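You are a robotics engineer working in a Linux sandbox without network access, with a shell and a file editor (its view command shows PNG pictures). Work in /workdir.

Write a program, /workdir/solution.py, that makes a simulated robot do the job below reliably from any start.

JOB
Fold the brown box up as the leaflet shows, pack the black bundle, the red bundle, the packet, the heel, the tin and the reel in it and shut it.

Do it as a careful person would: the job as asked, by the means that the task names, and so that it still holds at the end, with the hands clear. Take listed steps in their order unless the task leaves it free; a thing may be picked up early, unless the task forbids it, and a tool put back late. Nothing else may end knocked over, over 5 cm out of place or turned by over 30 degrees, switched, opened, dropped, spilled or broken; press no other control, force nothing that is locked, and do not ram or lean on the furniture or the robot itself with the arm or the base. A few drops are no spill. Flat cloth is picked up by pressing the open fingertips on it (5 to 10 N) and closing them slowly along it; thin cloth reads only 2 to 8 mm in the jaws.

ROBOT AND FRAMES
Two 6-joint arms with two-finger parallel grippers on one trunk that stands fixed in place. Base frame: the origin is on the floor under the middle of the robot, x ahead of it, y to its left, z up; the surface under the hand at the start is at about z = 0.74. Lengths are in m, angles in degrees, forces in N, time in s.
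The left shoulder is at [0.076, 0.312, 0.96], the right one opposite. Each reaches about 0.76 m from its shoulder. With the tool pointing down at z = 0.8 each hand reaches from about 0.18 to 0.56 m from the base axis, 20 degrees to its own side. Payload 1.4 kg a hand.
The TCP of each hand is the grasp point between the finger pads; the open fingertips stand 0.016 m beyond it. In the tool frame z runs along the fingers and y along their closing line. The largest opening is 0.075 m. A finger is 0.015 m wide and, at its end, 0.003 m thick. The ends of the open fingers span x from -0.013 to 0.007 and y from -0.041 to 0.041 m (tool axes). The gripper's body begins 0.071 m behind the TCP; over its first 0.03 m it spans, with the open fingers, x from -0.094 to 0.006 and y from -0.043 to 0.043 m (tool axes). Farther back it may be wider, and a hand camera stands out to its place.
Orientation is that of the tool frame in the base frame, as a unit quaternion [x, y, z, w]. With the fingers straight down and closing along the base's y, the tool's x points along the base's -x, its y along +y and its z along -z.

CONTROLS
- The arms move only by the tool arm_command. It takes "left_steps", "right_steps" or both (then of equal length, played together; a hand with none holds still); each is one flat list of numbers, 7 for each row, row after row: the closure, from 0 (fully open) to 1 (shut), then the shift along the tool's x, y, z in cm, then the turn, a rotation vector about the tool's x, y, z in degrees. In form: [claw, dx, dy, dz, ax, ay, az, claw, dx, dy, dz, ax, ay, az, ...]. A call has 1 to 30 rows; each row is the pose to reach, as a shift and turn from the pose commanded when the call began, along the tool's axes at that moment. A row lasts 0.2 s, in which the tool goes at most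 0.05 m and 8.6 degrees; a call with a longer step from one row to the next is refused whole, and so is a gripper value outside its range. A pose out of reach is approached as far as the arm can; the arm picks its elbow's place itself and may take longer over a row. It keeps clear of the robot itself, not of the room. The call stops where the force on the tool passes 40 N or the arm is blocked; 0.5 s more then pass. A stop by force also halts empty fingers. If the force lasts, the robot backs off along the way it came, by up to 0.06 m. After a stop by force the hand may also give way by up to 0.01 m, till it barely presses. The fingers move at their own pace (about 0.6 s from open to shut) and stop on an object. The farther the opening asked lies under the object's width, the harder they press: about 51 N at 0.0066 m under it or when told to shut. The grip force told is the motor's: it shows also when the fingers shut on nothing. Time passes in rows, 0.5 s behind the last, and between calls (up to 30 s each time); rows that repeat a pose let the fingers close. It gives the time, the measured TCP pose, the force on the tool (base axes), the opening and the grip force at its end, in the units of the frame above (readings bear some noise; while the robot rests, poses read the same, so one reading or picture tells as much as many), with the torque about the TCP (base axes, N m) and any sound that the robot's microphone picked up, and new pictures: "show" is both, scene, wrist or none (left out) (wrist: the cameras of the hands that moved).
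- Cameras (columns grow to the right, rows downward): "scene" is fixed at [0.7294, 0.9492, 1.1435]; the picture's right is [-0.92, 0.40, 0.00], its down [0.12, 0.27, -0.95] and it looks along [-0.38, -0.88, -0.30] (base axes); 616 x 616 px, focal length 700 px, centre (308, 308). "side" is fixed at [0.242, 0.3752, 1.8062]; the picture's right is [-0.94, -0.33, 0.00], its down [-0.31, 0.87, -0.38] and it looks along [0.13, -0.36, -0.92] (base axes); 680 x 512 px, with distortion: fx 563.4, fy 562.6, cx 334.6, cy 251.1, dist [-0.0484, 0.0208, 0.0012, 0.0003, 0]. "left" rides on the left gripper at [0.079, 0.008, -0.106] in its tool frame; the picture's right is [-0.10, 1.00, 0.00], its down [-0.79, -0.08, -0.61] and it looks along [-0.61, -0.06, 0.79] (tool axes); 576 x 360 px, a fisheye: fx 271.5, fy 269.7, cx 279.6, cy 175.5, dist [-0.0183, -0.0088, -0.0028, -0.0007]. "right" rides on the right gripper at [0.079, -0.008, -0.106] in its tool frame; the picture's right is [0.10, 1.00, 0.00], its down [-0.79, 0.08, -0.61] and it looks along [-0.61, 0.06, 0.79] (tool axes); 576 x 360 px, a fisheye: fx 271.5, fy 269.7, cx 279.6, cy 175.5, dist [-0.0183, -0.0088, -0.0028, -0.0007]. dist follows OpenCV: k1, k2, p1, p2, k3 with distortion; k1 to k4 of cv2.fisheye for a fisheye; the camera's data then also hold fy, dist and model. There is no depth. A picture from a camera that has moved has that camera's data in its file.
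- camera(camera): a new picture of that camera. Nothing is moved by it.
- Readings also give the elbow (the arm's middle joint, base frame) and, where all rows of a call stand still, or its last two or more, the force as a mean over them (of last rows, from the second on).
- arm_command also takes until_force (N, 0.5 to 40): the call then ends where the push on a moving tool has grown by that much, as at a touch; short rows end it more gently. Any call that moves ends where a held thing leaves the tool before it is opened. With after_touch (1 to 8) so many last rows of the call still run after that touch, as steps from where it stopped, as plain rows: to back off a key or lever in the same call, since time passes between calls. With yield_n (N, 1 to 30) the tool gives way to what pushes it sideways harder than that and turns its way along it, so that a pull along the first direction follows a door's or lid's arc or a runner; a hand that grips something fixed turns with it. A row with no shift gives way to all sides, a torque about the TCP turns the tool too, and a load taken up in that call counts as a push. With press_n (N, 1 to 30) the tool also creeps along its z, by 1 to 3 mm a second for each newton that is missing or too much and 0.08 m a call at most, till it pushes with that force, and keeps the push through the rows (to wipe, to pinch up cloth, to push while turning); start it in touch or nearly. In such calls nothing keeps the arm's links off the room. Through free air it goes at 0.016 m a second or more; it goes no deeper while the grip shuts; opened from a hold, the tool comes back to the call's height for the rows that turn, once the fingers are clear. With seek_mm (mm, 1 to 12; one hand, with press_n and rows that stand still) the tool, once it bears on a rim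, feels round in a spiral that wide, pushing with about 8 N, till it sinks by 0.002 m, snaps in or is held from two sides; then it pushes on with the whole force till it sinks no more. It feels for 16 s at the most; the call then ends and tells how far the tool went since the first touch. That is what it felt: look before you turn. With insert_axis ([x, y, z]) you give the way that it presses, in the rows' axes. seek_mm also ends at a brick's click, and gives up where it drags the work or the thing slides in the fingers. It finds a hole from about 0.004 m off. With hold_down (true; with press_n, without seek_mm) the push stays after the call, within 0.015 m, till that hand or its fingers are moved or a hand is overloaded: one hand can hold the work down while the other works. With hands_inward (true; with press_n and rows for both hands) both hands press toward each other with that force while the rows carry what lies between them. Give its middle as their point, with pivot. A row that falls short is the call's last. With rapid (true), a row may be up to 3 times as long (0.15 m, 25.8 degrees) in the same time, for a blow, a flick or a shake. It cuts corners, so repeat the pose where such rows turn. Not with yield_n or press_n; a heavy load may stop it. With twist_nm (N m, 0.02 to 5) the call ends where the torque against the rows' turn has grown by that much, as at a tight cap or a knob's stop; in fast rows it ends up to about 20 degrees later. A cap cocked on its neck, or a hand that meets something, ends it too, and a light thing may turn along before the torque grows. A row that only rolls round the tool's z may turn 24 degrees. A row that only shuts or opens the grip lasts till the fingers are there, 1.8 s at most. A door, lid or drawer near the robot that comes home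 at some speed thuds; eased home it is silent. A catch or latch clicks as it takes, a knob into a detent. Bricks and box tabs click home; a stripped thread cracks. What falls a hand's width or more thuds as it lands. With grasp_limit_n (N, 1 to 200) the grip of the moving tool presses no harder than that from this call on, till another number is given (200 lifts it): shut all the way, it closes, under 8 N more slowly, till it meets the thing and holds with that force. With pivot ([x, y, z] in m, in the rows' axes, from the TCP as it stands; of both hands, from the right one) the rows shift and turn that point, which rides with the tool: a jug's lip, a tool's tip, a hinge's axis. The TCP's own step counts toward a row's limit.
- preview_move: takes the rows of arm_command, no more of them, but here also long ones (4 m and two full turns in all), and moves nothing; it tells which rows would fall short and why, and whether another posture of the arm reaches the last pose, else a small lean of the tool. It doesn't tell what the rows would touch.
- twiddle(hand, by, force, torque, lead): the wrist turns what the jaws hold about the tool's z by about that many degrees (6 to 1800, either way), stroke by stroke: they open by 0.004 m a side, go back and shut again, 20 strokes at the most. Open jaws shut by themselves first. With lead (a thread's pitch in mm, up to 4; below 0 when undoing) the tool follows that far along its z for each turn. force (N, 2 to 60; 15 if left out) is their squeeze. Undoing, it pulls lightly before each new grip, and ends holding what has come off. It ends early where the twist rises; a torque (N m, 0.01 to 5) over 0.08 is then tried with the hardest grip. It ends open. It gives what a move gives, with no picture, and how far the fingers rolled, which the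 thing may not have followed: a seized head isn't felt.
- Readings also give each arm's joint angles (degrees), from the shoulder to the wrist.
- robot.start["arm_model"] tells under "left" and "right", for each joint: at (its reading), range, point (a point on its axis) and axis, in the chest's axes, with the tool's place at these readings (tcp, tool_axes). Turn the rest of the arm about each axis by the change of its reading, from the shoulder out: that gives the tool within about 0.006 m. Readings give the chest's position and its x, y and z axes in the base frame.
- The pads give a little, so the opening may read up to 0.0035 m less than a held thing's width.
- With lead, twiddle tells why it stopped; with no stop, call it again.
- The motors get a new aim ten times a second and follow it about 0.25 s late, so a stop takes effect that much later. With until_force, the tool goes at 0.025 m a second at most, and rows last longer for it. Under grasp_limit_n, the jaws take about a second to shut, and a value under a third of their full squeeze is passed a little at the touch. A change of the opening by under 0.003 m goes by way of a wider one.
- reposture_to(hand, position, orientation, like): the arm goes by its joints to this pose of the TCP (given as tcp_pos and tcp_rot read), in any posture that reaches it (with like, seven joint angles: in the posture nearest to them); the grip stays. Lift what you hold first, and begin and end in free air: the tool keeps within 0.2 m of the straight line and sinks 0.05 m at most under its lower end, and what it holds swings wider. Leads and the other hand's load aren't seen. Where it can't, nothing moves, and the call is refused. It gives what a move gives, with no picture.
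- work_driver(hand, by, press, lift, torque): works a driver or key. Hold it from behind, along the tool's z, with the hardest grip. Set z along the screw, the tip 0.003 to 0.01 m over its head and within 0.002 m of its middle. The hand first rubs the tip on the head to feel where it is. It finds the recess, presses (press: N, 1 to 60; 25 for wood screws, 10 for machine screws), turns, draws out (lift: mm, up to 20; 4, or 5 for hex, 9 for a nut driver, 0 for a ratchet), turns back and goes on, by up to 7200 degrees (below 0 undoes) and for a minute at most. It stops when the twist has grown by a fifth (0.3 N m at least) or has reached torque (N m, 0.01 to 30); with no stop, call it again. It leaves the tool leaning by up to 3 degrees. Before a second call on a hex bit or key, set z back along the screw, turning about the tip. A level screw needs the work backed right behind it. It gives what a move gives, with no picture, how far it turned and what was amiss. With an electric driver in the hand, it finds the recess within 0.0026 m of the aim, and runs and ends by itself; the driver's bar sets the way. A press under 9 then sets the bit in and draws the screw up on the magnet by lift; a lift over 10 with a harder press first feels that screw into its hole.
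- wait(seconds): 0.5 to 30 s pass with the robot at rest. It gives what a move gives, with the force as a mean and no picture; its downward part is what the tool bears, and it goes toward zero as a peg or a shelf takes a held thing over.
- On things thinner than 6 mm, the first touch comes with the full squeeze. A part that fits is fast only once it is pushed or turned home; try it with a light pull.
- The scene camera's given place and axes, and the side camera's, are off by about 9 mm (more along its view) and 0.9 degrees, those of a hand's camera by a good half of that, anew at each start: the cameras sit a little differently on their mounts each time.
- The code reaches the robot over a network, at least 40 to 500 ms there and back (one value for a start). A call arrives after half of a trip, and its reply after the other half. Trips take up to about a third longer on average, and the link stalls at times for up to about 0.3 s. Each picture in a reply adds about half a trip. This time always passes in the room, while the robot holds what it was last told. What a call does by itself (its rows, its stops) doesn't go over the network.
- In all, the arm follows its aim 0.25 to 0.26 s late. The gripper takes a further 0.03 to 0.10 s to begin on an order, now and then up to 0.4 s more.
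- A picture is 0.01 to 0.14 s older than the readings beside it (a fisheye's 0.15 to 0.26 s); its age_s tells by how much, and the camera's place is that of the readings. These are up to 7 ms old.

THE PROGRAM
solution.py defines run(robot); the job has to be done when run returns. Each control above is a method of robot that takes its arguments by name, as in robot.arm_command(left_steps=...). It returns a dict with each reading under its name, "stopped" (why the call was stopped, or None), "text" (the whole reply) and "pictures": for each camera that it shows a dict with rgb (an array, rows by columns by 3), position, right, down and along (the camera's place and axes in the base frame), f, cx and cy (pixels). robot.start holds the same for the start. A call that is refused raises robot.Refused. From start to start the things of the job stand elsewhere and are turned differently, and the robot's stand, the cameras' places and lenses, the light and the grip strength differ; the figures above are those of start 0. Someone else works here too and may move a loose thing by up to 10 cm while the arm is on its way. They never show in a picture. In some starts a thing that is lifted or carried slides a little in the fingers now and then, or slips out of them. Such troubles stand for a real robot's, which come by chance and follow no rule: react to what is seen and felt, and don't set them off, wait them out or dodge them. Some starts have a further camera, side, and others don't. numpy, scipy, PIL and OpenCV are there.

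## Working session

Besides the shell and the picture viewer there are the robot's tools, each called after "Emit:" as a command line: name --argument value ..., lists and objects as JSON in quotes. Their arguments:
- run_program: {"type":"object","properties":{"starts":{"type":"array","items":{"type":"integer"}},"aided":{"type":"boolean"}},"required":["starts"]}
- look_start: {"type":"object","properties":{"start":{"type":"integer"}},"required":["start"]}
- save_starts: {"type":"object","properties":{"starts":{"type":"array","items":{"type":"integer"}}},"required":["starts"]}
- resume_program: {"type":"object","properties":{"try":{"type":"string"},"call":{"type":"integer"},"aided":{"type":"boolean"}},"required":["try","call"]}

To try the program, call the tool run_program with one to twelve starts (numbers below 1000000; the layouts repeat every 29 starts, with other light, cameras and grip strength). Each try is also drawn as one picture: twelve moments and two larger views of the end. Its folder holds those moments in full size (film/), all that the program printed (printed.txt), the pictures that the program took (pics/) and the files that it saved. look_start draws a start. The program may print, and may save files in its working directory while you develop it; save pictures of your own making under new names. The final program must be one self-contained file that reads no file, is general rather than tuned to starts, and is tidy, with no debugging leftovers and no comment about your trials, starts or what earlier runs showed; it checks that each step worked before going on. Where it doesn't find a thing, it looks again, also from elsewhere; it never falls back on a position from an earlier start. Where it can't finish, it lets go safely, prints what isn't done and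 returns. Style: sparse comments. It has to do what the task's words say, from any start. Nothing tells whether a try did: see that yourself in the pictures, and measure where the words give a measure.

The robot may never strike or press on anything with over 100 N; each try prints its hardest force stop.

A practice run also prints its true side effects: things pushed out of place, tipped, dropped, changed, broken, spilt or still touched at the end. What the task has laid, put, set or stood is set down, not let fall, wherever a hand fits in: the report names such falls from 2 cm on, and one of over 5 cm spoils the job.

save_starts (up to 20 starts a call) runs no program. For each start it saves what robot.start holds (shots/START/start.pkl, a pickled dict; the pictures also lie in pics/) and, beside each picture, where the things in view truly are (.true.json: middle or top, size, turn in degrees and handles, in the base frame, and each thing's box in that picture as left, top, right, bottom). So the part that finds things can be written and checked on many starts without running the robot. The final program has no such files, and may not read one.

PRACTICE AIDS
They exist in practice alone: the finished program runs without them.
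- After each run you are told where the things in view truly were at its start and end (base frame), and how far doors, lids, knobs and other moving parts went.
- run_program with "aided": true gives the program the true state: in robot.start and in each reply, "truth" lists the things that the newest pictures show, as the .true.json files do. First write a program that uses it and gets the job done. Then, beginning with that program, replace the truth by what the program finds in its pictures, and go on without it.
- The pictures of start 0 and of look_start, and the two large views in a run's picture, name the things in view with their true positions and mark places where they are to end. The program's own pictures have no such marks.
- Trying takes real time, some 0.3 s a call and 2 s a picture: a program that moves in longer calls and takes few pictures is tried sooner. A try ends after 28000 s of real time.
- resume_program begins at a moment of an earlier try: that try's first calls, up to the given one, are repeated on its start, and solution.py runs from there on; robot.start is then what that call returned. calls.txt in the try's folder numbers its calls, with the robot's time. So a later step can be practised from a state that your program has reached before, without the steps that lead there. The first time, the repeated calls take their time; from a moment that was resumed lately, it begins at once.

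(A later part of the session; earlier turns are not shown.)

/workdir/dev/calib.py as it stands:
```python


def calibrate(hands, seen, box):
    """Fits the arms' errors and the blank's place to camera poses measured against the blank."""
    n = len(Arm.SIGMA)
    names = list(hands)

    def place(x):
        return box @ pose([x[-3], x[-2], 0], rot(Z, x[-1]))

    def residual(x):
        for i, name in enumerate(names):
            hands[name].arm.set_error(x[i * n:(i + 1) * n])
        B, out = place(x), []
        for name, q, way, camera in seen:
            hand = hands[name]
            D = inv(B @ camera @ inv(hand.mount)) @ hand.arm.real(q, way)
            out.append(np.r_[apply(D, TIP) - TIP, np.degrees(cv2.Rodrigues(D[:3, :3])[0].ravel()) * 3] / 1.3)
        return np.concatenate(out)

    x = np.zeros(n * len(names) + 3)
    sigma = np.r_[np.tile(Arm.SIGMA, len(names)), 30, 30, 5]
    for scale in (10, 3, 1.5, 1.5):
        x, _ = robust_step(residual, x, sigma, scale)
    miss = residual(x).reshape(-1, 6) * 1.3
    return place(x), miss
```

```bash
cd /workdir; cat dev/job.py
```

```text
# ---- the job

SIDE = {"left": 1, "right": -1}
OTHER = {"left": "right", "right": "left"}
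TABLE = 740.0


def lean(forward=0.0, inward=0.0):
    """Finger direction for the left hand: down, tipped away from the robot and toward the middle."""
    return rot(X, -inward) @ rot(Y, -forward) @ -Z


def postures(*keys):
    """Finger and flat-side directions by fold angle, from rows of: angle, forward lean, inward lean, heading."""
    K = np.array(keys, float)

    def grip(a):
        forward, inward, heading = (np.interp(a, K[:, 0], K[:, i]) for i in (1, 2, 3))
        return lean(forward, inward), rot(Z, heading) @ X
    return grip


class Job:
    def __init__(self, robot):
        self.rig = Rig(robot)
        self.hands = self.rig.hands
        self.box = None
        self.angles = {name: 0.0 for name in PANELS if name != "bottom"}
        self.seen = {}

    def frame(self, hand):
        return self.seen.get(hand, self.box)

    def at(self, hand, tip, z=-Z, x=-X, point=TIP):
        """A tool pose from the box frame, written for the left hand and mirrored for the right one."""
        m = np.array([1, SIDE[hand], 1])
        return self.frame(hand) @ tool(m * tip, m * z, m * x, m * point)

    def way(self, hand, v):
        return self.frame(hand)[:3, :3] @ (np.array([1, SIDE[hand], 1]) * v)

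    def where(self, hand, point=TIP):
        m = np.array([1, SIDE[hand], 1])
        return m * apply(inv(self.frame(hand)) @ self.hands[hand].T, m * point)

    def go(self, hand, *steps, squeeze=None):
        self.rig.move(squeeze, **{hand: list(steps)})

    def attempt(self, hand, *steps, squeeze=None):
        try:
            self.go(hand, *steps, squeeze=squeeze)
        except Stopped:
            return False
        return True

    def eased(self, hand, T):
        """T with the fingers tipped away from the arm's foot as far as its reach demands."""
        arm, tip = self.hands[hand].arm, apply(T, TIP)
        for deg in range(0, 61, 4):
            M = about(tip, np.cross(tip - arm.points[0], Z), deg) @ T
            q, room = arm.solve(M)
            if room > -99 and q[2] > 32 and q[3] < arm.high[3] - 4:
                return M
        return T

    def travel(self, hand, T, gap=None, height=110.0, pace=15.0):
        """Up, across and down to T."""
        A = self.hands[hand].goal
        top = max(TABLE + height, min(A[2, 3], T[2, 3]))
        up, over = (self.eased(hand, pose(Z * max(0, top - M[2, 3])) @ M) for M in (A, T))
        self.go(hand, Step(up, pace=20), Step(over, gap, pace=40, swing=True), Step(T, pace=pace))

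    def park(self, hand):
        s = SIDE[hand]
        self.travel(hand, tool([300, s * 290, TABLE + 170], -Z, -X), height=150, pace=40)

    def press_to(self, hand, T, direction, force, most, near=1.5):
        """Moves to T against a resistance, leaning along the direction as hard as it takes."""
        H = self.hands[hand]
        for _ in range(6):
            self.go(hand, Step(T, push=direction * force, pace=5, rows=2))
            short = (apply(T, TIP) - H.tip) @ direction
            if short < near or force >= most:
                break
            force = min(most, force + short / H.give(direction) * 0.8)
        return short, force

    def hold(self, hand, x, y, force=18.0, z=lean(15, 25), turn=-X):
        """Pins the bottom to the table."""
        H = self.hands[hand]
        self.travel(hand, self.at(hand, [x, y, 25], z, turn), 0)
        self.go(hand, Step(self.at(hand, [x, y, -3], z, turn), pace=6))
        self.go(hand, Step(pose(-2 * Z) @ H.T, push=-force * Z, rows=3))

    def let_up(self, hand, by=25):
        H = self.hands[hand]
        self.go(hand, Step(rows=2), Step(self.eased(hand, pose(by * Z) @ H.goal), pace=10))

    def look_flat(self, hand):
        H = self.hands[hand]
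        camera, count, miss = fit_flat(self.rig.picture(hand), inv(self.frame(hand)) @ H.T @ H.mount, (14, 8, 5, 4, 4))
        self.seen[hand] = H.T @ H.mount @ inv(camera)
        return count, miss

    def pinch_ear(self, hand, pitch=22):
        """Grips the back ear across its width, one finger in the slit beside it."""
        H, gap = self.hands[hand], 58
        inner = TIP - Y * gap / 2

        def spot(z):
            return self.at(hand, [96, 103, z], lean(pitch, 0.5), -X, inner)

        self.travel(hand, spot(16), gap)
        for attempt in range(5):
            self.look_flat(hand)
            self.go(hand, Step(spot(8), gap, pace=4))
            self.look_flat(hand)
            self.attempt(hand, Step(spot(0), pace=3), Step(spot(0), push=-8 * Z, rows=2))
            for g, rows in ((53, 1), (49, 1), (45.7, 1), (42.5, 3), (39, 1)):
                self.attempt(hand, Step(None, g, push=-8 * Z, rows=rows))
            print(' pinch', H.gap, self.where(hand), H.force)
            if H.gap > 41.3:
                self.go(hand, Step(None, 30, push=-6 * Z, rows=2), Step(pose(Z) @ H.T, rows=2))
                return
            self.go(hand, Step(pose(14 * Z) @ H.goal, pace=4), Step(spot(16), gap, rows=3))
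        raise Failed("the ear could not be gripped")

    def slide(self, hand, target):
        H = self.hands[hand]
        self.look_flat(hand)
        self.go(hand, Step(target @ inv(self.box) @ H.goal, pace=8))

    def against(self, hand, panel, angles, spot, z, x, away=0.0):
        """The pose in which the shut fingers touch a panel's outer face, their tip over this spot of the blank."""
        F = frames({**self.angles, **angles})[panel]
        m = np.array([1, SIDE[hand], 1])
        T = tool(apply(F, m * [*spot, 0]), m * z, m * x)
        P = apply(inv(F) @ T, FINGERS)
        depth = P[within(PANELS[panel][3], P), 2].max()
        return self.frame(hand) @ pose(-(depth + away) * F[:3, 2]) @ T, self.frame(hand)[:3, :3] @ F[:3, 2]

    def push_over(self, hand, panel, spot, grip, end, force, start=None, back=30, also=lambda a: {}):
        """Pushes a panel round its crease; grip gives the finger's directions at each angle."""
        first = self.angles[panel] if start is None else start

        def at(a, away=0.0):
            return self.against(hand, panel, {panel: a, **also(a)}, spot, *grip(a), away)

        steps = []
        for a in np.linspace(first, end, int((end - first) / 8) + 2):
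            T, normal = at(a)
            steps.append(Step(T, push=normal * force * min(1, (a - first) / 20), pace=6))
        self.go(hand, *steps)
        print(' press', self.press_to(hand, T, normal, force, 2.5 * force), self.where(hand), self.hands[hand].force)
        self.note('pressed')
        self.go(hand, *[Step(at(a, 3)[0], pace=6) for a in np.linspace(end, end - back, 7)[1:]])

    def side_up(self, hand):
        H, name = self.hands[hand], hand + " side"
        hinge = np.array([0, 106.5, MID])
        self.hold(OTHER[hand], 0, 25)
        grip, B = H.T, self.frame(hand)
        turn = lambda a: B @ about(hinge * [1, SIDE[hand], 1], X, SIDE[hand] * a) @ inv(B) @ grip
        self.go(hand, *[Step(turn(a), pace=4) for a in range(8, 49, 8)])
        self.note('turned')
        self.go(hand, Step(turn(30), pace=4), Step(None, 52, rows=3))
        self.go(hand, Step(H.goal @ pose([0, 0, -30]), pace=6))
        self.sense('released')
        a = self.angles[name]
        grip = postures((90, 10, 45, 180), (135, 10, 25, 180))
        T = self.against(hand, name, {}, (10, 147), *grip(a), 4)[0]
        self.travel(hand, pose(self.way(hand, 22 * Y + 3 * Z)) @ T, 0, height=70)
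        self.go(hand, Step(T, pace=6))
        return grip

    def ear_in(self, hand, which):
        name, s = f"{hand} {which} ear", 1 if which == "back" else -1
        if s > 0:
            grip = postures((0, 0, 28, 180), (90, -6, 5, 180), (150, -3, -10, 160))
        else:
            grip = postures((0, 0, 44, 95), (45, 6, 34, 90), (90, 12, 10, 80), (150, 8, -12, 80))
        spot, side = (s * 122, 128), self.angles[hand + ' side']
        also = lambda a: {hand + ' side': side + np.interp(a, [0, 10, 40, 90, 150], [0, 18, 18, 4, -3])}
        T = self.against(hand, name, {}, spot, *grip(0), 16)[0]
        self.travel(hand, pose(self.way(hand, rot(X, side) @ Y * 40)) @ T, 0, height=80)
        self.go(hand, Step(T, pace=10))
        self.push_over(hand, name, spot, grip, (162 if hand == 'left' else 154) if s > 0 else 146, 1.3, back=55, also=also)
        self.sense(name)
        self.let_up(hand, 45)

    def grip_on(self, hand, panel, spot, into, flat, **angles):
        """The pose for gripping a panel at a spot of the blank, the fingers pointing along `into` on it."""
        m = np.array([1, SIDE[hand], 1])
        F = frames({**self.angles, **angles})[panel]
        return self.frame(hand) @ F @ tool(m * [*spot, MID], m * [*into, 0], m * [*flat, 0])

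    def wall_pose(self, hand, x, tilt, angle):
        name = hand + " side"
        return self.grip_on(hand, name, (x, 121), (np.tan(np.radians(tilt)), -1), (-1, 0), **{name: angle})

    def take_wall(self, hand, x, tilt):
        H, angle = self.hands[hand], self.angles[hand + " side"]
        T = self.wall_pose(hand, x, tilt, angle)
        self.travel(hand, pose(self.wall_pose(hand, x, 0, angle)[:3, 2] * -50) @ T, 30, height=125)
        self.sense('wall', (hand,))
        T = self.wall_pose(hand, x, tilt, angle)
        self.go(hand, Step(T, pace=8), Step(T, 0, rows=4))
        print(' wall grip', H.gap, self.where(hand), apply(inv(self.box) @ T, TIP))
        self.go(hand, Step(self.wall_pose(hand, x, tilt, max(angle, 86)), pace=6))
        self.note('gripped')
        return inv(self.box) @ H.goal

    def tipped(self, flat, deg):
        """The box tipped up about its back crease, or for angles below zero about its front crease."""
        return flat @ about(np.array([79.0 * np.sign(deg), 0, 0]), Y, deg)

    def raise_front(self, hand, grip, y=10):
        """Lifts the nose of the box for the hand to grip the front strip, and lowers it while the strip is held up."""
        other, home = OTHER[hand], pose([350, 0, TABLE])

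        def at(lift, back, front, bend, force):
            self.box = home @ about(318.7 * X, Y, lift) @ about(79 * X, Y, back)
            T = self.grip_on(hand, "inner", (-157, y), (1, -0.47), (0, 1), front=front, top=bend / 2, inner=bend / 2)
            push = rot(Y, lift + back + front) @ Z * force
            return Step(T, push=push, pace=12), Step(self.box @ grip, push=-push - Z * force, pace=12)

        self.go(other, at(0, 5, 0, 0, 0)[1], at(14, 10, 0, 0, 0)[1])
        self.note('nose up')
        flat, T = at(14, 10, 0, 0, 0)[0].T, at(14, 10, 0, 20, 0)[0].T
        self.travel(hand, pose(-40 * flat[:3, 2]) @ T, 66, height=215, pace=14)
        self.go(hand, Step(T, pace=12), Step(T, 0, rows=5))
        self.note(f'strip grip {self.hands[hand].gap}')
        keys = np.array([(14, 10, 0, 20, 0), (10, 11, 22, 18, 3), (0, 13, 66, 12, 3), (0, 12, 92, 10, 3)])
        path = [at(*key) for a, b in zip(keys[:-1], keys[1:]) for key in np.linspace(a, b, 5)[1:]]
        self.rig.move(**{hand: [p[0] for p in path], other: [p[1] for p in path]})
        self.sense('front folded', ('scene',))
        self.rig.move(**{n: [step] for n, step in zip((hand, other), at(0, 14, 60, 4, 0))})
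        self.let_go(hand, 30, 40)
        self.sense('front rests', ('scene',))

        def under(back, front, force, away=0.0):
            self.box = home @ about(79 * X, Y, back)
            T, normal = self.against(hand, "inner", {"front": front, "top": 0, "inner": 0}, (-160, y),
                                     rot(Y, -back) @ lean(6, 25), Y, away)
            return Step(T, push=normal * force, pace=8), Step(self.box @ grip, push=-Z * 2.5 * force, pace=8)

        T = under(14, 46, 0, 9)[0].T
        self.go(hand, Step(T @ pose(-45 * Z), 0, pace=15), Step(T, pace=10))
        self.note('under')
        path = [under(*key) for key in np.linspace((14, 52, 1), (0, 78, 3), 4)]
        self.rig.move(**{hand: [p[0] for p in path], other: [p[1] for p in path]})
        self.sense('front up', ('scene',))

    def pin_wall(self, hand, force=22):
        """Stands the gripped wall upright and presses it on the table."""
        H = self.hands[hand]
        hinge = np.array([0, SIDE[hand] * 106.5, MID])
        turn = self.box @ about(hinge, X, SIDE[hand] * 4) @ inv(self.box)
        self.go(hand, Step(turn @ H.goal, pace=5), Step(None, push=-force * Z, rows=3))

    def roll_front(self, hand, y=15):
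        """Rolls the inner wall over the ears with the far finger; the near one backs the front wall at the end."""
        H, first, z = self.hands[hand], self.angles["front"], lean(0, 25)

        def bent(total):
            return frames({"front": 90, "top": min(90, total * 0.55), "inner": total - min(90, total * 0.55)})["inner"]

        def spot(total):
            F = bent(total)
            P = apply(F, [-134.8 - np.interp(total, [0, 40, 90, 130, 180], [39, 40, 41, 38, 34]), y, 0])
            return P - X * np.interp(total, [0, 15, 90, 130, 180], [5, 3, 1.5, 0, 0]), F[:3, 2]

        def step(total, force, slack=10, rows=2):
            P, normal = spot(total)
            gap = max(0, (45 if total < 90 else P[0] + 80.5) + slack)
            T = self.at(hand, P, z, Y, TIP + Y * gap / 2)
            return Step(T, gap, push=self.way(hand, normal * force * [1 if total < 90 else 0.3, 1, 1]), pace=6, rows=rows)

        def reached():
            tip = self.where(hand, TIP + Y * H.gap / 2)
            totals = np.arange(0, 181.0)
            return totals[np.argmin([np.linalg.norm((spot(t)[0] - tip)[::2]) for t in totals])], tip

        for a in np.linspace(first, 90, 3)[1:]:
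            T, normal = self.against(hand, "inner", {"front": a}, (-166, y), z, Y)
            self.go(hand, Step(T, push=normal * 3, pace=6))
        self.go(hand, step(0, 3, rows=6))
        self.note('front up')
        total, force = 0, 5.0
        for _ in range(20):
            aim = min(total + 20, 140)
            self.go(hand, step(aim, force, np.interp(aim, [110, 140], [10, 3])))
            total, tip = reached()
            self.note(f'aim {aim} at {total} f {force:.1f} gap {H.gap:.0f} {tip} {H.force}')
            force = np.clip(force + (aim - total - 4) * 0.15, 3, 16)
            if total > 130:
                break
        self.sense('hooked', ('side', 'scene'))
        for total in (150, 165, 180):
            self.attempt(hand, step(total, force, -1, 3))
            self.note(f'{total} gap {H.gap:.1f} {reached()} {H.force}')
        self.attempt(hand, Step(None, 3, rows=2))
        self.latch_front(hand)

    def latch_front(self, hand, y=15):
        """Squeezes the double wall and wipes it downward, so that the tabs sink into the bottom."""
        H, z = self.hands[hand], lean(0, 25)
        x = self.where(hand)[0]
        for attempt in range(4):
            self.attempt(hand, Step(self.at(hand, [x, y, 22], z, Y), 15, pace=6), Step(None, 0, rows=3), squeeze=200)
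            self.note(f'closed {H.gap} {self.where(hand)} {H.force}')
            x = self.where(hand)[0]
            for force in (12, 18, 24, 28):
                self.attempt(hand, Step(None, 0, push=-force * Z, rows=3), squeeze=10)
                self.note(f'wipe {force} gap {H.gap:.1f} {self.where(hand)} {H.force} {self.rig.reply[hand+"_grasp_force"]}')
                if self.rig.clicks >= 2:
                    break
            self.attempt(hand, Step(None, 15, rows=3), squeeze=200)
            if self.rig.clicks >= 2:
                break
        else:
            raise Failed("the front wall's tabs did not click")
        x += 2.5
        self.attempt(hand, Step(None, 24, rows=2), squeeze=200)
        self.go(hand, Step(self.at(hand, [x, y, 66], z, Y), pace=12), Step(None, 0, rows=2))
        self.note('open')
        for force in (3, 18):
            self.attempt(hand, Step(self.at(hand, [x, y, 52], z, Y), push=-force * Z, pace=5, rows=2))
            self.note(f'top {force} {self.where(hand)} {H.force}')
        self.let_up(hand, 30)
        self.sense('rolled')

    def let_go(self, hand, gap=30, by=55):
        H = self.hands[hand]
        if H.push.any():
            self.attempt(hand, Step(H.T, rows=3))
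        self.attempt(hand, Step(None, gap, rows=3))
        self.go(hand, Step(H.goal @ pose(-by * Z), pace=14))

    def take_front(self, hand):
        """Grips the front wall, leaning out of the other hand's way."""
        T = self.at(hand, [-75.7, 80, 26], lean(0, 44), Y)
        self.travel(hand, pose(45 * Z) @ T, 40, height=90)
        self.go(hand, Step(T, pace=10), Step(T, 0, rows=4))
        self.note(f'front grip {self.hands[hand].gap}')
        self.sense()
        self.grip = inv(self.box) @ self.hands[hand].T

    def wing_pose(self, hand, back, lid, wing):
        name = hand + " wing"
        return self.grip_on(hand, name, (244, 128), (-0.6, -1), (-1, 0), back=back, lid=lid, **{name: wing})

    def flap_pose(self, hand, back, lid, flap):
        return self.grip_on(hand, "flap", (301, 36), (-1, -0.6), (0, 1), back=back, lid=lid, flap=flap)

    def take_edge(self, hand, at, height):
        """Grips a wing or the flap, with the jaws turned a little the way it is to fold."""
        def poses():
            return (at(hand, self.angles["back"], self.angles["lid"], a) for a in (28, 0))

        T, flat = poses()
        self.travel(hand, pose(-40 * flat[:3, 2]) @ T, 70, height=height)
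        self.sense('before edge', ('scene', hand))
        T, flat = poses()
        self.go(hand, Step(T, pace=10), Step(T, 0, rows=5))
        self.note(f'edge grip {self.hands[hand].gap}')
        assert self.hands[hand].gap > 1

    def placed(self, hand, x, y, yaw):
        return pose([x, SIDE[hand] * y, TABLE], rot(Z, SIDE[hand] * yaw))

    def state(self, hand):
        """Place and yaw of the box, mirrored for the right hand, and the angles of its back wall and lid."""
        B, s = self.box, SIDE[hand]
        return B[0, 3], s * B[1, 3], s * np.degrees(np.arctan2(B[1, 0], B[0, 0])), self.angles["back"], self.angles["lid"]

    def carry(self, hand, at, *keys):
        """Leads a gripped panel through these states and angles, while the other hand leads the box."""
        steps, holds = [], []
        for a, b in zip(np.array(keys[:-1], float), np.array(keys[1:], float)):
            for key in np.linspace(a, b, int(np.abs(b - a).max() / 8) + 2)[1:]:
                self.box = self.placed(hand, *key[:3])
                steps.append(Step(at(hand, *key[3:]), pace=16))
                holds.append(Step(self.box @ self.grip, push=-4 * Z, pace=16))
        self.rig.move(**{hand: steps, OTHER[hand]: holds})
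        self.note(str(keys[-1]))

    def back_up(self, hand):
        """The other hand tips the box for this one to take its wing, and lowers it while the lid is drawn upright."""
        other, flat, grip = OTHER[hand], self.box, self.grip
        home = pose([355, 0, TABLE])

        def at(yaw, tip, start=home):
            turn = about(apply(start, -79 * X), Z, SIDE[hand] * yaw)
            return pose([yaw / 3, 0, min(tip / 2, 6)]) @ turn @ self.tipped(start, -tip)

        self.go(other, *[Step(at(34 * max(0, t - 0.3) / 0.7, 30 * t, blend(flat, home, t)) @ grip, pace=14)
                         for t in (0.3, 0.65, 1)])
        self.box = at(34, 30)
        self.take_edge(hand, self.wing_pose, 150)
        off = self.box @ inv(at(34, 30))
        wing, wall = [], []
        for t, back, lid, force in zip((0.2, 0.4, 0.6, 0.8, 1, 1, 1, 1), (14, 28, 42, 56, 70, 85, 98, 108),
                                       (-2, -4, -6, -8, -10, -13, -16, -18), (1.3, 2, 2.4, 2.7, 3, 4, 5, 5.5)):
            B = at(34 - 14 * back / 108, 30 * (1 - t))
            self.box = blend(off @ B, B, t)
            push = self.box[:3, :3] @ rot(Y, -back) @ Z * force
            wing.append(Step(self.wing_pose(hand, back, lid, 28), push=push, pace=16))
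            wall.append(Step(B @ grip, push=-push / 2 - 14 * t * t * Z, pace=16))
        self.rig.move(**{hand: wing, other: wall})
        peek(self)
        self.rig.move(**{hand: [Step(self.wing_pose(hand, 60, 0, 28), pace=16)], other: [Step(B @ grip, push=-5 * Z)]})
        self.angles.update(back=60, lid=0)

    def fold_wing(self, hand, lid):
        self.carry(hand, self.wing_pose, (*self.state(hand), 28), (360, 0, 0, 45, lid, 50), (385, 10, -18, 45, 45, 120),
                   (400, 20, -30, 45, 52, 166))
        peek(self)
        self.carry(hand, self.wing_pose, (400, 20, -30, 45, 52, 166), (380, 10, -18, 42, 36, 120), (360, 0, -5, 40, 32, 90))
        self.let_go(hand, 40)
        self.sense('wing', ('scene', 'side', hand))

    def fold_flap(self, hand):
        self.shift_box(OTHER[hand], 315, 36)
        self.sense('',('scene','side'))
        self.take_edge(hand, self.flap_pose, 200)
        self.carry(hand, self.flap_pose, (*self.state(hand), 28), (345, 0, 15, 20, 8, 140))
        peek(self)
        self.carry(hand, self.flap_pose, (345, 0, 15, 20, 8, 140), (350, 0, 15, 34, 16, 74))
        self.let_go(hand, 40)
        self.sense('flap', ('scene', 'side'))

    def shift_box(self, hand, x, yaw):
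        """Slides the box by the hand that grips it."""
        H, target = self.hands[hand], pose([x, 0, TABLE], rot(Z, yaw))
        self.go(hand, Step(H.T, rows=2), Step(target @ self.grip, pace=7), Step(target @ self.grip, push=-4 * Z, rows=2))
        self.box = target

    def behind(self, hand, back, lid, force, away=0.0, down=0.0):
        """The shut fingers on the outside of the lid, close to its crease."""
        grip = postures((48, -5, 52, 180), (90, 8, 45, 180), (130, 4, 42, 180), (180, 0, 36, 180))
        spot = np.interp(back + lid, [40, 100], [215, 156]), np.interp(back + lid, [40, 100], [80, 55])
        T, normal = self.against(hand, "lid", {"back": back, "lid": lid}, spot, *grip(back + lid), away)
        return Step(T, push=unit(normal - down * Z) * force, pace=10)

    def push_lid(self, hand, *keys):
        self.go(hand, *[self.behind(hand, *key) for a, b in zip(keys[:-1], keys[1:]) for key in np.linspace(a, b, 5)[1:]])

    def on_flap(self, hand, lid, flap, force, away=0.0):
        T, normal = self.against(hand, "flap", {"back": 88, "lid": lid, "flap": flap}, (303, 10), lean(22, 20), Y, away)
        return Step(T, push=normal * force, pace=8)
```

```bash
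cd /workdir; cat dev/e5.py dev/dbg.py dev/off.py; cat mk.sh last.sh
```

```text
def peek(j,cams=('scene',)):
    B=j.box;A=dict(j.angles);j.sense('',cams);j.box=B;j.true=j.angles;j.angles=A
    for h,H in j.hands.items():
        if H.T[2,3]>900 and abs(H.T[1,3])>250: continue
        print('     ',h,'off',H.tip-apply(H.goal,TIP),rotvec(H.T[:3,:3]@H.goal[:3,:3].T),'F',H.force,'push',H.push)
def ears(j):
    j.hold('left',112,30,15,lean(15,22))
    for w in ('front','back'): j.ear_in('right',w)
    j.let_up('left',60);j.park('left');j.hold('right',112,30,15,lean(15,22));j.sense('',('side','left'))
    for w in ('front','back'): j.ear_in('left',w)
    j.let_up('right',60);j.park('left');j.sense('',('side','scene','left','right'));j.save('c')
def front(j):
    g=j.grip=j.take_wall('right',26,8)
    j.raise_front('left',g);j.pin_wall('right');j.sense('pinned',('side',))
    j.roll_front('left');j.sense('',('side','scene','left'));j.save('e')
def lid(j):
    j.take_front('left');j.let_go('right');j.park('right');j.sense('',('side',))
    j.back_up('right');j.fold_wing('right',62);j.park('right');j.shift_box('left',355,0);j.let_go('left',40);j.park('left');j.sense('',('side','scene'))
    j.take_front('right');j.shift_box('right',350,12);j.sense('',('side','scene'))
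    j.take_edge('left',j.wing_pose,170);j.fold_wing('left',45);j.park('left')
    j.fold_flap('left');j.park('left');j.sense('',('side','scene'))
SLOT={'packet':('left',-25,76,180,90),'reel':('left',40,77,90,None),'black bundle':('left',0,34,180,0),'heel':('right',-28,78,90,0),'tin':('right',34,78,90,None),'red bundle':('right',0,22,180,0)}
def items(j,cams=('side','scene')):
    d={}
    for c in cams: snap(j,c);d.update({t['name']:t for t in j.rig.reply['truth']})
    return d
def pack_one(j,n):
    h,x,y,head,turn=SLOT[n];H=j.hands[h];foot=H.arm.points[0];P0=np.array([0,0,14.5])
    t=items(j,('side','scene',h))[n];c=np.array(t['centre'])*1000;w,_,hh=np.array(t['size'])*1000;R=np.hypot(*(c-foot)[:2])
    if R>475:
        u=unit((c-foot)*[1,1,0]);tilt=np.interp(R,[470,550,610,670,700],[5,22,36,50,56]);z=rot(np.cross(u,Z),tilt)@-Z
        def P(p,z=z): return tool(p,z,np.cross(Z,u)*SIDE[h]*-1)
        top=c*[1,1,0]+Z*(740+hh)+u*5;end=top-u*(R-440)
        j.travel(h,P(top+Z*20),0,height=130);j.go(h,Step(P(top),pace=5),Step(P(top-Z),push=-4*Z,rows=2));print('  drag',H.tip-top,H.force);j.go(h,Step(P(end-Z),push=-4*Z,pace=12));j.let_up(h,40)
        t=items(j,(h,'side'))[n];print(n,c,'->',t['centre'],t['yaw'],t['tilt']);return False
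    az=np.degrees(np.arctan2(*(c-foot)[1::-1]))+180
    def G(z):
        a=az if turn is None else t['yaw']+90+turn
        a=az+(a-az+90)%180-90
        return tool([t['centre'][0]*1000,t['centre'][1]*1000,740+z],-Z,rot(Z,a)@X,P0)
    j.travel(h,G(45),min(75,w+24),height=130);t=items(j,(h,))[n]
    j.go(h,Step(G(45),pace=15),Step(G(2),pace=8),Step(G(0),push=-2*Z,rows=2));z0=H.tip[2]-740
    j.go(h,Step(G(z0+4),rows=2),Step(None,0,rows=6),squeeze=35);zt=H.tip[2]-740-z0
    g=H.gap;S=lambda z:j.at(h,[x,y,z],-Z,rot(Z,head)@X,P0);print(n,'z0',z0,'zt',zt,'gap',g)
    if g<20 or not j.attempt(h,Step(G(60),pace=10)) or H.gap<20: j.go(h,Step(None,70,rows=3));j.let_up(h,60);return False
    j.travel(h,S(zt+25),height=115,pace=10);snap(j,h);j.go(h,Step(S(zt+3),pace=4),Step(S(zt+2),push=-1.5*Z,rows=2))
    print(n,'gap',g,H.gap,j.where(h,P0),H.force)
    j.attempt(h,Step(H.T,rows=1),Step(None,g+10,rows=3),squeeze=200);j.let_up(h,75)
    t=items(j,(h,)).get(n);print('   ->',t and (apply(inv(j.box),np.array(t['centre'])*1000),t['yaw'],t['tilt']));return True
def pack(j):
    for names in (('packet','black bundle','reel'),('red bundle','tin','heel')):
        for n in names:
            for k in range(4):
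                try:
                    if pack_one(j,n): break
                except Stopped: j.let_up(SLOT[n][0],40)
        j.park(SLOT[n][0])
LOAD={'left':0.,'right':0.}
def follow(j,rows=2,gain=0.7,**legs):
    try: j.rig.move(**{h:[Step(T,0,push=d*LOAD[h]+extra,pace=8,rows=rows)] for h,(T,d,most,extra) in legs.items()})
    except Stopped: pass
    out=[]
    for h,(T,d,most,extra) in legs.items():
        H=j.hands[h];short=(apply(T,TIP)-H.tip)@d;out.append(f'{h[0]} load {LOAD[h]:.1f} short {short:.1f} at {j.where(h)}')
        LOAD[h]=np.clip(LOAD[h]+gain*short/H.give(d),0,most)
    print('    ',' | '.join(out))
def on_lid(j,back,lid,most=6,drag=0.,away=0.,lever=45):
    t=back+lid;grip=postures((48,-18,52,180),(90,-10,45,180),(115,-6,44,170),(150,-8,32,110),(180,-5,25,100))
    spot=128.3+np.interp(t,[40,100,130],[87,65,lever]),np.interp(t,[40,100,130],[80,55,45])
    T,n=j.against('left','lid',{'back':back,'lid':lid},spot,*grip(t),away)
    return T,n,most,np.cross(n,j.box[:3,1])*drag
def front_at(j,x,z,most=6,y=-40,fw=28):
    return j.at('right',[x,y,z],lean(fw,15),Y),j.box[:3,0],most,0*Z
def on_flap(j,lid,flap,most,away=0.):
    T,n=j.against('right','flap',{'back':90,'lid':lid,'flap':min(flap,105)},(306,-35),lean(30,15),Y,away)
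    return pose(j.box[:3,0]*max(0,flap-105)*0.5)@T,n,most,0*Z
def look(j,c=('scene','side')):
    B=j.box;A=dict(j.angles);j.sense('',c);j.true=j.angles;j.now=j.box;j.box=B;j.angles=A
def shut(j,first=True):
    if not first: j.take_front('right')
    j.shift_box("right",402,28);j.let_go('right',40);j.sense('',('side','scene'))
    j.travel('right',front_at(j,-92,35)[0],0,height=110)
    b,l=j.angles['back'],j.angles['lid'];T=on_lid(j,b,l,away=12)[0]
    j.travel('left',T@pose(-75*Z),0,height=150);j.go('left',Step(T,pace=12));j.note('behind')
    LOAD.update(left=0.5,right=0.)
    keys=np.array([(b,l,0),(60,l+5,0),(90,max(l+10,33),0),(93,50,0.5),(94,62,1)])
    for k0,k1 in zip(keys[:-1],keys[1:]):
        for k in np.linspace(k0,k1,5)[1:]: follow(j,left=on_lid(j,k[0],k[1],6,k[2]),right=front_at(j,-84,35))
        print(k1);look(j)
    j.sense('',('scene','side'));print('box moved',apply(inv(j.box),j.now[:3,3]))
    LOAD['right']=0
    follow(j,left=on_lid(j,90,62,6,1),right=front_at(j,-102,45));follow(j,left=on_lid(j,90,62,6,1),right=front_at(j,-104,98));look(j)
    j.sense('',('scene','side'));snap(j,'left','right')
    l0=j.angles['lid'];follow(j,left=on_lid(j,90,63,6,1),right=on_flap(j,l0,70,5,8));l,f=l0,72;B0=j.box
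    for k in range(30):
        r=on_flap(j,l,f,7);j.box=B0
        follow(j,left=on_lid(j,90,l+2,10,1+0.8*LOAD['right']),right=r);print(l,f);j.sense('',('scene','side'))
        if apart(B0,j.box)[0]>30: break
        A=j.angles;th=180-A['back']-A['lid']
        if A['flap']>104+max(0,th-20)*0.3: l+=2.5
        else: f=min(f+np.clip(110-A['flap'],4,14),150)
        if th<12 or l>80: break
    snap(j,'left','right');LOAD['right']=0
    follow(j,left=on_lid(j,90,82,10,1.5),right=front_at(j,-95,80));look(j)
    for l in (86,90): follow(j,left=on_lid(j,90,l,10,1.5));look(j)
    j.go('right',Step(front_at(j,-90,105,fw=15)[0],pace=10),Step(front_at(j,-50,100,y=58,fw=8)[0],pace=10))
    for z in (70,55,48,44,42,42):
        follow(j,right=(front_at(j,-50,z,y=58,fw=8)[0],-Z,18,0*Z));look(j)
    j.let_go("left",0,50);j.park('left');j.sense('L off',('scene','side'))
    j.let_up('right',60);j.sense('end',('scene','side','right'));j.park('right');
    for k in range(3): j.rig.call('wait',seconds=20);j.sense('end',('scene','side'))
def run(robot):
    j=restore(robot,'030*/b');j.rig.reply=robot.start;j.sense('',('side','scene','left','right'))
    ears(j);front(j);lid(j);j.save('h')
    j.shift_box('right',350,0);j.let_go('right',40);j.park('right');j.sense('',('scene','side','left','right'))
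    try: pack(j)
    except Failed as e: print(e);j.park('left');j.park('right')
    j.sense('',('scene','side','left','right'));shut(j,False)

import pickle
np.set_printoptions(precision=1,suppress=True,linewidth=170)
SHORT=lambda n:n.replace('brown box ','').replace('right ','R').replace('left ','L').replace('front ','f').replace('back ','b').replace('lid ','l').replace(' ','')
def truth(rig,tag='',cams=('side',),only=None):
    d={}
    for c in cams:
        r=rig.call('camera',camera=c)
        for t in r.get('truth',[]): d[t['name']]=t
    b=d.get('brown box',{})
    print(f'#{rig.calls}',tag,b.get('centre'),b.get('yaw'),b.get('tilt'),' '.join(f"{SHORT(n)}={t['now']:.0f}" for n,t in d.items() if 'now' in t and abs(t['now'])>0.4))
    return d
def say(rig,h,B,tag=''):
    H=rig.hands[h];print('  ',tag,h,'tip',apply(inv(B),H.tip),'goal',apply(inv(B)@H.goal,TIP),'F',H.force,'dq',H.q-H.aim,'gap %.1f'%H.gap)
def load_cal(rig,s):
    B,c=pickle.load(open(f'/workdir/dev/cal_{s}.pkl','rb'))
    for h in HANDS: rig.hands[h].mount=c[h][0];rig.hands[h].arm.set_error(c[h][1])
    return B
def angles(r):
    d={t['name']:t for t in r.get('truth',[])};b=d.get('brown box',{})
    return f"{b.get('centre')} {b.get('yaw')} {b.get('tilt')} "+' '.join(f"{SHORT(n)}={t['now']:.1f}" for n,t in d.items() if 'now' in t and abs(t['now'])>0.25)
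def crop(pic,H,at,w=30,h=30,k=4):
    u=pic.project(np.asarray(at,float),H.mount).astype(int)
    return cv2.resize(pic.rgb[u[1]-h:u[1]+h,u[0]-w:u[0]+w],None,fx=k,fy=k,interpolation=cv2.INTER_CUBIC)
def sheet(T,cols,name='m.png'):
    T=T+[T[0]*0]*(-len(T)%cols)
    cv2.imwrite(name,np.vstack([np.hstack(T[i:i+cols]) for i in range(0,len(T),cols)])[...,::-1])
def look(rig,h,B):
    H=rig.hands[h];p=rig.picture(h);C,n,m=fit_flat(p,inv(B)@H.T@H.mount,(14,8,5,4,4))
    M=C@inv(H.mount)
    return H.T@inv(M),M,p
def _note(self,tag=''):
    print(f'#{self.rig.calls}',tag,angles(self.rig.reply))
_call=Rig.call
def _heard(self,control,**a):
    r=_call(self,control,**a)
    for l in r['text'].split('\n'):
        if any(w in l for w in ('click','sound','thud','heard','crack','micro')): print('   SOUND',self.calls,l[:150])
    return r
Rig.call=_heard
def _sense(self,tag='',cams=()):
    d={t['name']:t for t in self.rig.reply.get('truth',[])}
    for c in cams:
        snap(self,c);d.update({t['name']:t for t in self.rig.reply.get('truth',[])})
    self.rig.reply=dict(self.rig.reply,truth=list(d.values()))
    for n,t in d.items():
        if 'now' in t:
            k=n.replace('brown box ','').replace('lid wing','wing');k={'front wall':'front','wall top':'top','inner wall':'inner','back wall':'back','lid flap':'flap'}.get(k,k)
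            if k in self.angles: self.angles[k]=t['now']
    b=d.get('brown box')
    if b:
        yaw=b['yaw']+90
        self.box=pose([b['centre'][0]*1000,b['centre'][1]*1000,740],rot(Z,yaw));self.seen={}
        if b['tilt']>3:
            a=[np.array(d[n]['axis'])*s for n,s in (('brown box back wall',-1),('brown box front wall',1)) if n in d]
            R=rot(Z,yaw)@rot(Y,-b['tilt'])
            if a: R=Rot.align_vectors([unit(np.mean(a,0)),R@X],[Y,X])[0].as_matrix()
            self.box=pose(np.array(b['centre'])*1000,R)@pose(-1.5*Z)
    for w in ('left','right'):
        t=d.get(f'brown box {w} lid wing')
        if t and 'brown box lid' not in d and 'brown box back wall' not in d:
            u=inv(self.box)[:3,:3]@np.array(t['axis'])*SIDE[w];tot=np.degrees(np.arctan2(u[2],u[0]));v=apply(inv(self.box),np.array(t['pivot'])*1000)-[79,0,1.5]-73.7*unit(u)
            self.angles['back']=np.degrees(np.arctan2(v[2],v[0]));self.angles['lid']=tot-self.angles['back'];tag+=' back~%.0f lid~%.0f'%(self.angles['back'],self.angles['lid'])
    if 'brown box lid' in d and 'brown box back wall' not in d:
        v=apply(inv(self.box),np.array(d['brown box lid']['pivot'])*1000)-[79,0,1.5];self.angles['back']=np.degrees(np.arctan2(v[2],v[0]));tag+=' back~%.0f'%self.angles['back']
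    self.note(tag)
def _save(self,name):
    r=self.rig.robot;self.rig.robot=None;rep=self.rig.reply;self.rig.reply={k:v for k,v in rep.items() if k!='pictures'}
    pickle.dump((dict(self.__dict__,rig=None,hands=None),dict(self.rig.__dict__,hands=None),{h:(dict(H.__dict__,arm=None),H.arm.__dict__) for h,H in self.hands.items()}),open(name+'.pkl','wb'));self.rig.robot=r
    print('== saved',name,'at call',self.rig.calls)
def restore(robot,path):
    import glob
    a,b,c=pickle.load(open(glob.glob(f'/workdir/runs/{path}.pkl')[0],'rb'))
    j=Job.__new__(Job);j.__dict__=a;j.rig=Rig.__new__(Rig);j.rig.__dict__={'clicks':0,**b};j.rig.robot=robot;j.hands=j.rig.hands={}
    for h,(u,v) in c.items():
        H=Hand.__new__(Hand);H.__dict__=u;H.arm=Arm.__new__(Arm);H.arm.__dict__=v;j.hands[h]=H
        dq=np.array(robot.start[h+'_joint angles'])[JOINTS]-H.q;told=H.told;H.read(robot.start)
        if np.abs(dq).max()>1.2:
            print('restore mismatch',h,dq,apart(told,H.told));assert np.abs(dq).max()<12
            if np.linalg.norm(H.push)<1: H.sent=H.told@inv(told)@H.sent;H.aim=H.aim+dq
    j.rig.reply=robot.start
    return j
Job.note,Job.sense,Job.save=_note,_sense,_save
_send0=Rig.send
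def _send1(self,rows,*a):
    try: _send0(self,rows,*a)
    except Stopped as e:
        print('   STOP',self.calls,list(rows[0]),str(e)[:170],'|',[l[:120] for l in self.reply['text'].split('\n') if 'commanded' in l]);raise
    for n in rows[0]:
        H=self.hands[n];d=apart(H.sent,H.told)
        if np.linalg.norm(H.push)<0.5 and (d[0]>22 or d[1]>6): print('   OFF',self.calls,n,'%.0f mm %.1f deg'%d,H.q,H.force)
Rig.send=_send1

SHOTS=[]
_picture=Rig.picture
def snap(j,*cams):
    for c in cams:
        r=j.rig.call('camera',camera=c)
        H=j.hands.get(c)
        SHOTS.append(dict(cam=c,pic=r['pictures'][c],truth=r.get('truth'),C=None if H is None else H.T@H.mount,hands={h:(H.T,H.gap) for h,H in j.hands.items()},call=j.rig.calls))
    pickle.dump(SHOTS,open('shots.pkl','wb'))
import pickle
exec(''.join(open(f'/workdir/dev/{n}.py').read() for n in ('core','motion','flat','box','calib','job','dbg')))
def start(s): return pickle.load(open(f'/workdir/shots/{s}/start.pkl','rb'))
ST=start(10);HH={h:Hand(h,ST) for h in HANDS}
import json,glob
def things(s):
    d={}
    for f in glob.glob(f'/workdir/shots/{s}/pics/*.true.json'):
        for t in json.load(open(f))['things']: d[t['name']]=t
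    return d
ITEMS=['black bundle','red bundle','packet','heel','tin','reel']
def box_of(d): b=d['brown box'];return pose([b['centre'][0]*1000,b['centre'][1]*1000,740],rot(Z,b['yaw']+90))
from scipy.spatial import cKDTree
def _grid(lo,hi,d=6):
    return np.stack(np.meshgrid(*[np.linspace(a,b,max(2,int((b-a)/d)+1)) for a,b in zip(lo,hi)]),-1).reshape(-1,3)
def _cyl(a,b,r,d=8):
    u=unit(b-a);v=unit(np.cross(u,[.3,.5,.8]));w=np.cross(u,v);t=np.linspace(0,1,int(np.linalg.norm(b-a)/d)+2);ph=np.linspace(0,2*np.pi,int(6.3*r/d)+4)
    return (a+t[:,None,None]*(b-a)+r*(np.cos(ph)[:,None]*v+np.sin(ph)[:,None]*w)).reshape(-1,3)
_F=[]
for z in np.r_[15,12,np.arange(9,-70,-4)]:
    xl=np.interp(-z,[-15,-9.5,2,22,43,55,60,70],[-3,-8,-17,-30,-50,-75,-94,-94]);t=np.interp(-z,[-15,-12,0,12,20,50,70],[2,3.1,5.3,7.4,10.5,23,25])
    for x in np.linspace(7,xl,max(2,int((7-xl)/4))): _F+=[(x,0,z),(x,t*np.interp(x,[-94,7],[.5,1]),z)]
_F=np.array(_F)
def cloud(h,T,gap,q=None):
    arm=HH[h].arm;q,room=arm.ik(T,q);_,P,A=arm.chain(q)
    F=_F+[0,gap/2,0];F=np.r_[F,F*[1,-1,1]]
    C={'tip':F[F[:,2]>-10],'finger':F[F[:,2]<=-10],'body':np.r_[_grid([-94,-43,-95],[6,43,-71],8),_cyl(np.array([-44,0,-95.]),np.array([-44,0,-205.]),31)],
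       'cam':np.r_[_grid([78,-20,-138],[108,20,-104]),_cyl(np.array([-14,0,-131.]),np.array([80,0,-127.]),5)]}
    C={k:apply(T,v) for k,v in C.items()}
    c=P[5]+unit(P[5]-apply(T,[-44,0,0]))*55;up=unit(P[3]-c);c=apply(T,[-44,0,-172.])
    out=A[4]*np.sign(A[4]@(P[4]-c)) 
    C['wrist']=np.r_[_cyl(c+out*35,c+out*100,36),_cyl(P[3]-A[3]*35,P[3]+A[3]*35,35),_cyl(P[3],P[2],30,14)]
    return C,q,room
def panel_dist(P,B,angles):
    out={}
    for n,F in frames(angles).items():
        v=apply(inv(B@F),P)-[0,0,MID];O=np.array(PANELS[n][3],float);E=np.roll(O,-1,0)-O
        t=np.clip(((v[:,None,:2]-O)*E).sum(-1)/(E*E).sum(-1),0,1);d=np.linalg.norm(v[:,None,:2]-O-t[...,None]*E,axis=-1).min(1)
        cr=E[:,0]*(v[:,None,1]-O[:,1])-E[:,1]*(v[:,None,0]-O[:,0]);ins=(cr>=0).all(1)|(cr<=0).all(1)
        out[n]=np.hypot(np.where(ins,0,d),v[:,2]).min()-MID
    return out
def check(tag,B,angles,near=12,**hands):
    cl={};s=tag
    for h,(T,gap) in hands.items():
        C,q,room=cloud(h,T,gap);cl[h]=np.concatenate(list(C.values()));s+=f' | {h[0].upper()} room {room:.0f}'+(f' q{q.round()}' if room<8 else '')
        for k,P in C.items():
            d=np.linalg.norm(np.maximum(np.abs(P-[40,0,830])-[120,420,30],0),axis=1).min()
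            if d<near+8: s+=f' {k}-PLATE {d:.0f}'
            if k!='tip' and P[:,2].min()-740<near: s+=f' {k}-table {P[:,2].min()-740:.0f}'
            for n,d in panel_dist(P,B,angles).items():
                if d<(near if k!='tip' else 3): s+=f' {k}-{SHORT(n)} {d:.0f}'
    if len(cl)==2:
        s+=f" | apart {cKDTree(cl['left']).query(cl['right'])[0].min():.0f}"
    print(s);return cl
def draw(B,angles,cl):
    out=[]
    for ax in ((1,0,2),(0,2,1),(1,2,0)):
        im=np.full((420,520,3),255,np.uint8);c=np.array([380,0,880.]);sg=[-1,-1] if ax[0]==1 else [1,-1]
        f=lambda P:np.int32((np.asarray(P)-c)[:,ax[:2]]*sg*0.8+[260,210])
        for u in f(_grid([-80,-420,800],[160,420,860],20)): cv2.circle(im,tuple(map(int,u)),1,(200,200,200))
        for h,P in cl.items():
            for u in f(P): cv2.circle(im,tuple(map(int,u)),0,(0,0,255) if h=='left' else (0,150,0))
        for n,F in frames(angles).items():
            O=np.array(PANELS[n][3],float);cv2.polylines(im,[f(apply(B@F,np.c_[O,O[:,0]*0+MID]))],True,(200,100,0),2)
        out.append(im)
    return out
from PIL import Image
def load_pic(path):
    f=glob.glob(f'/workdir/runs/{path}.png')[0];d=json.load(open(f[:-4]+'.json'));d['rgb']=np.array(Image.open(f).convert('RGB'));return Picture(d)
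def overlay(pic,C,angles,k=2,col=(255,0,0),im=None):
    im=cv2.resize(pic.rgb,None,fx=k,fy=k,interpolation=cv2.INTER_CUBIC) if im is None else im
    for n,F in frames(angles).items():
        O=np.array(PANELS[n][3],float);O=np.concatenate([np.linspace(a,b,12) for a,b in zip(O,np.roll(O,-1,0))])
        u=(pic.project(apply(F,np.c_[O,O[:,0]*0+MID]),C)+.5)*k-.5;cv2.polylines(im,[np.int32(u*16)],True,col,1,cv2.LINE_AA,4)
    return im
#!/bin/bash
cd /workdir; cat dev/core.py dev/motion.py dev/flat.py dev/box.py dev/calib.py dev/job.py dev/dbg.py "$@" > solution.py; python3 -c "import ast;ast.parse(open('/workdir/solution.py').read())"
#!/bin/bash
cd /workdir; date; d=$(ls -d runs/* | tail -1); echo $d; sed 's/np.float64//g; s/\(\.[0-9]\)[0-9]\{6,\}/\1/g' $d/printed.txt | grep -v '^ *[~^]*$' | grep -v '^  File\|^    [a-z~]' | sed "s/${2:-zzzz}//g" | head -${1:-90} | cut -c1-200
```

View /workdir/start0/pics/000_side.png

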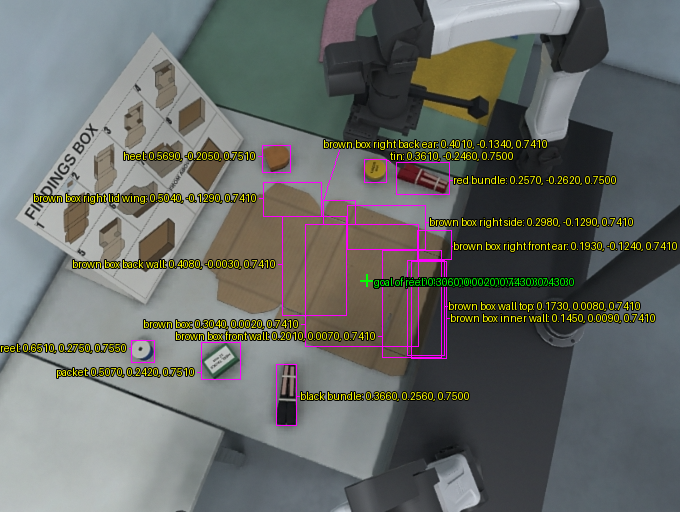

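```bash
cd /workdir; cat > /tmp/m.py <<'E'
import cv2,numpy as np,glob
T=[]
for s in (0,3,7,10,18,22):
    T.append(np.hstack([cv2.imread(glob.glob(f'shots/{s}/pics/*{c}.png')[0]) for c in ('left','right')]))
cv2.imwrite('/tmp/a.png',cv2.resize(np.vstack([np.hstack(T[i:i+2]) for i in (0,2,4)]),None,fx=.8,fy=.8,interpolation=cv2.INTER_AREA))
E
python3 /tmp/m.py; ls runs/072*; ls runs/072*/pics | head -20; ls runs/005*/ ; cat runs/005_start10/solution.py 2>/dev/null | tail -40; ls /tmp/*.py
```

```text
c.pkl
calls.txt
e.pkl
film
film.png
h.pkl
pics
printed.txt
shots.pkl
solution.py
077_side.json
077_side.png
078_side.json
078_side.png
079_scene.json
079_scene.png
080_left.json
080_left.png
081_right.json
081_right.png
111_side.json
111_side.png
112_left.json
112_left.png
133_side.json
133_side.png
134_scene.json
134_scene.png
135_left.json
135_left.png
runs/005_start10/:
calls.txt
film
film.png
pics
printed.txt
snaps.pkl
solution.py

runs/005_start18/:
calls.txt
film
film.png
pics
printed.txt
snaps.pkl
solution.py
        if not full: return T
        return T,np.vstack([np.cross(A,T[:3,3]-P).T,A.T]),P
    def ik(s,T,q0=None,it=40):
        if q0 is None:
            d=T[:3,3]-s.pt[0]
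            q0=np.array([np.degrees(np.arctan2(d[1],d[0]))*s.ax[0][2],40,80,40,90,0.])
        q=np.array(q0,float)
        for i in range(it):
            M,J,_=s.fk(q,True)
            e=np.r_[T[:3,3]-M[:3,3],cv2.Rodrigues(T[:3,:3]@M[:3,:3].T)[0].ravel()*0.2]
            if np.abs(e).max()<2e-5: break
            J[3:]*=0.2
            dq=np.degrees(np.linalg.solve(J.T@J+1e-5*np.eye(6),J.T@e))
            q=q+dq*min(1,25/np.abs(dq).max())
            q[2]=max(q[2],2)
        q[5]=(q[5]+180)%360-180
        lo=s.lim[:,0].copy(); lo[2]=16
        margin=min((q-lo).min(),(s.lim[:,1]-q).min())
        return q,(margin if np.abs(e).max()<1e-3 else -99)
def run(robot):
    b=Bot(robot); arms={h:Arm(robot.start['arm_model'][h]) for h in ('left','right')}
    out=[robot.start]; rng=np.random.default_rng(1)
    def rec(h,r): out.append(dict(r,h=h,cmd=b.cmd[h].copy()))
    for h,sg in (('right',-1),('left',1)):
        a=arms[h]
        b.go(h,pose([0.33,sg*0.25,0.92],DOWN))
        for i in range(26):
            while True:
                p=np.array([rng.uniform(0.28,0.55),0.04+sg*rng.uniform(-0.08,0.15),rng.uniform(0.82,0.88)])
                az=np.degrees(np.arctan2(p[1]-sg*0.3,p[0]-0.06))
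                T=pose(p,rot(Z,az)@rot(Y,-rng.uniform(-5,25))@rot(X,rng.uniform(-20,20))@rot(Z,rng.uniform(-80,80))@DOWN)
                if all(a.ik(interp(b.cmd[h],T,t))[1]>8 for t in (0.25,0.5,0.75,1)): break
            rec(h,b.go(h,T,T,claw=0,show='wrist'))
            if i%4==0:
                rec(h,b.go(h,T,T,T,T))
                d=rng.normal(size=3);d/=np.linalg.norm(d)
                for k in (1,2,3,4,5,4,3,2,1,0):
                    rec(h,b.go(h,pose(p+d*0.004*k,T[:3,:3])))
        b.go(h,pose([0.3,sg*0.35,0.95],DOWN))
    pickle.dump(out,open('snaps.pkl','wb'))
/tmp/h.py
/tmp/lay.py
/tmp/m.py
/tmp/mos.py
/tmp/s.py
/tmp/t.py
/tmp/t1.py
/tmp/t2.py
/tmp/u.py
/tmp/v.py
/tmp/w.py
```

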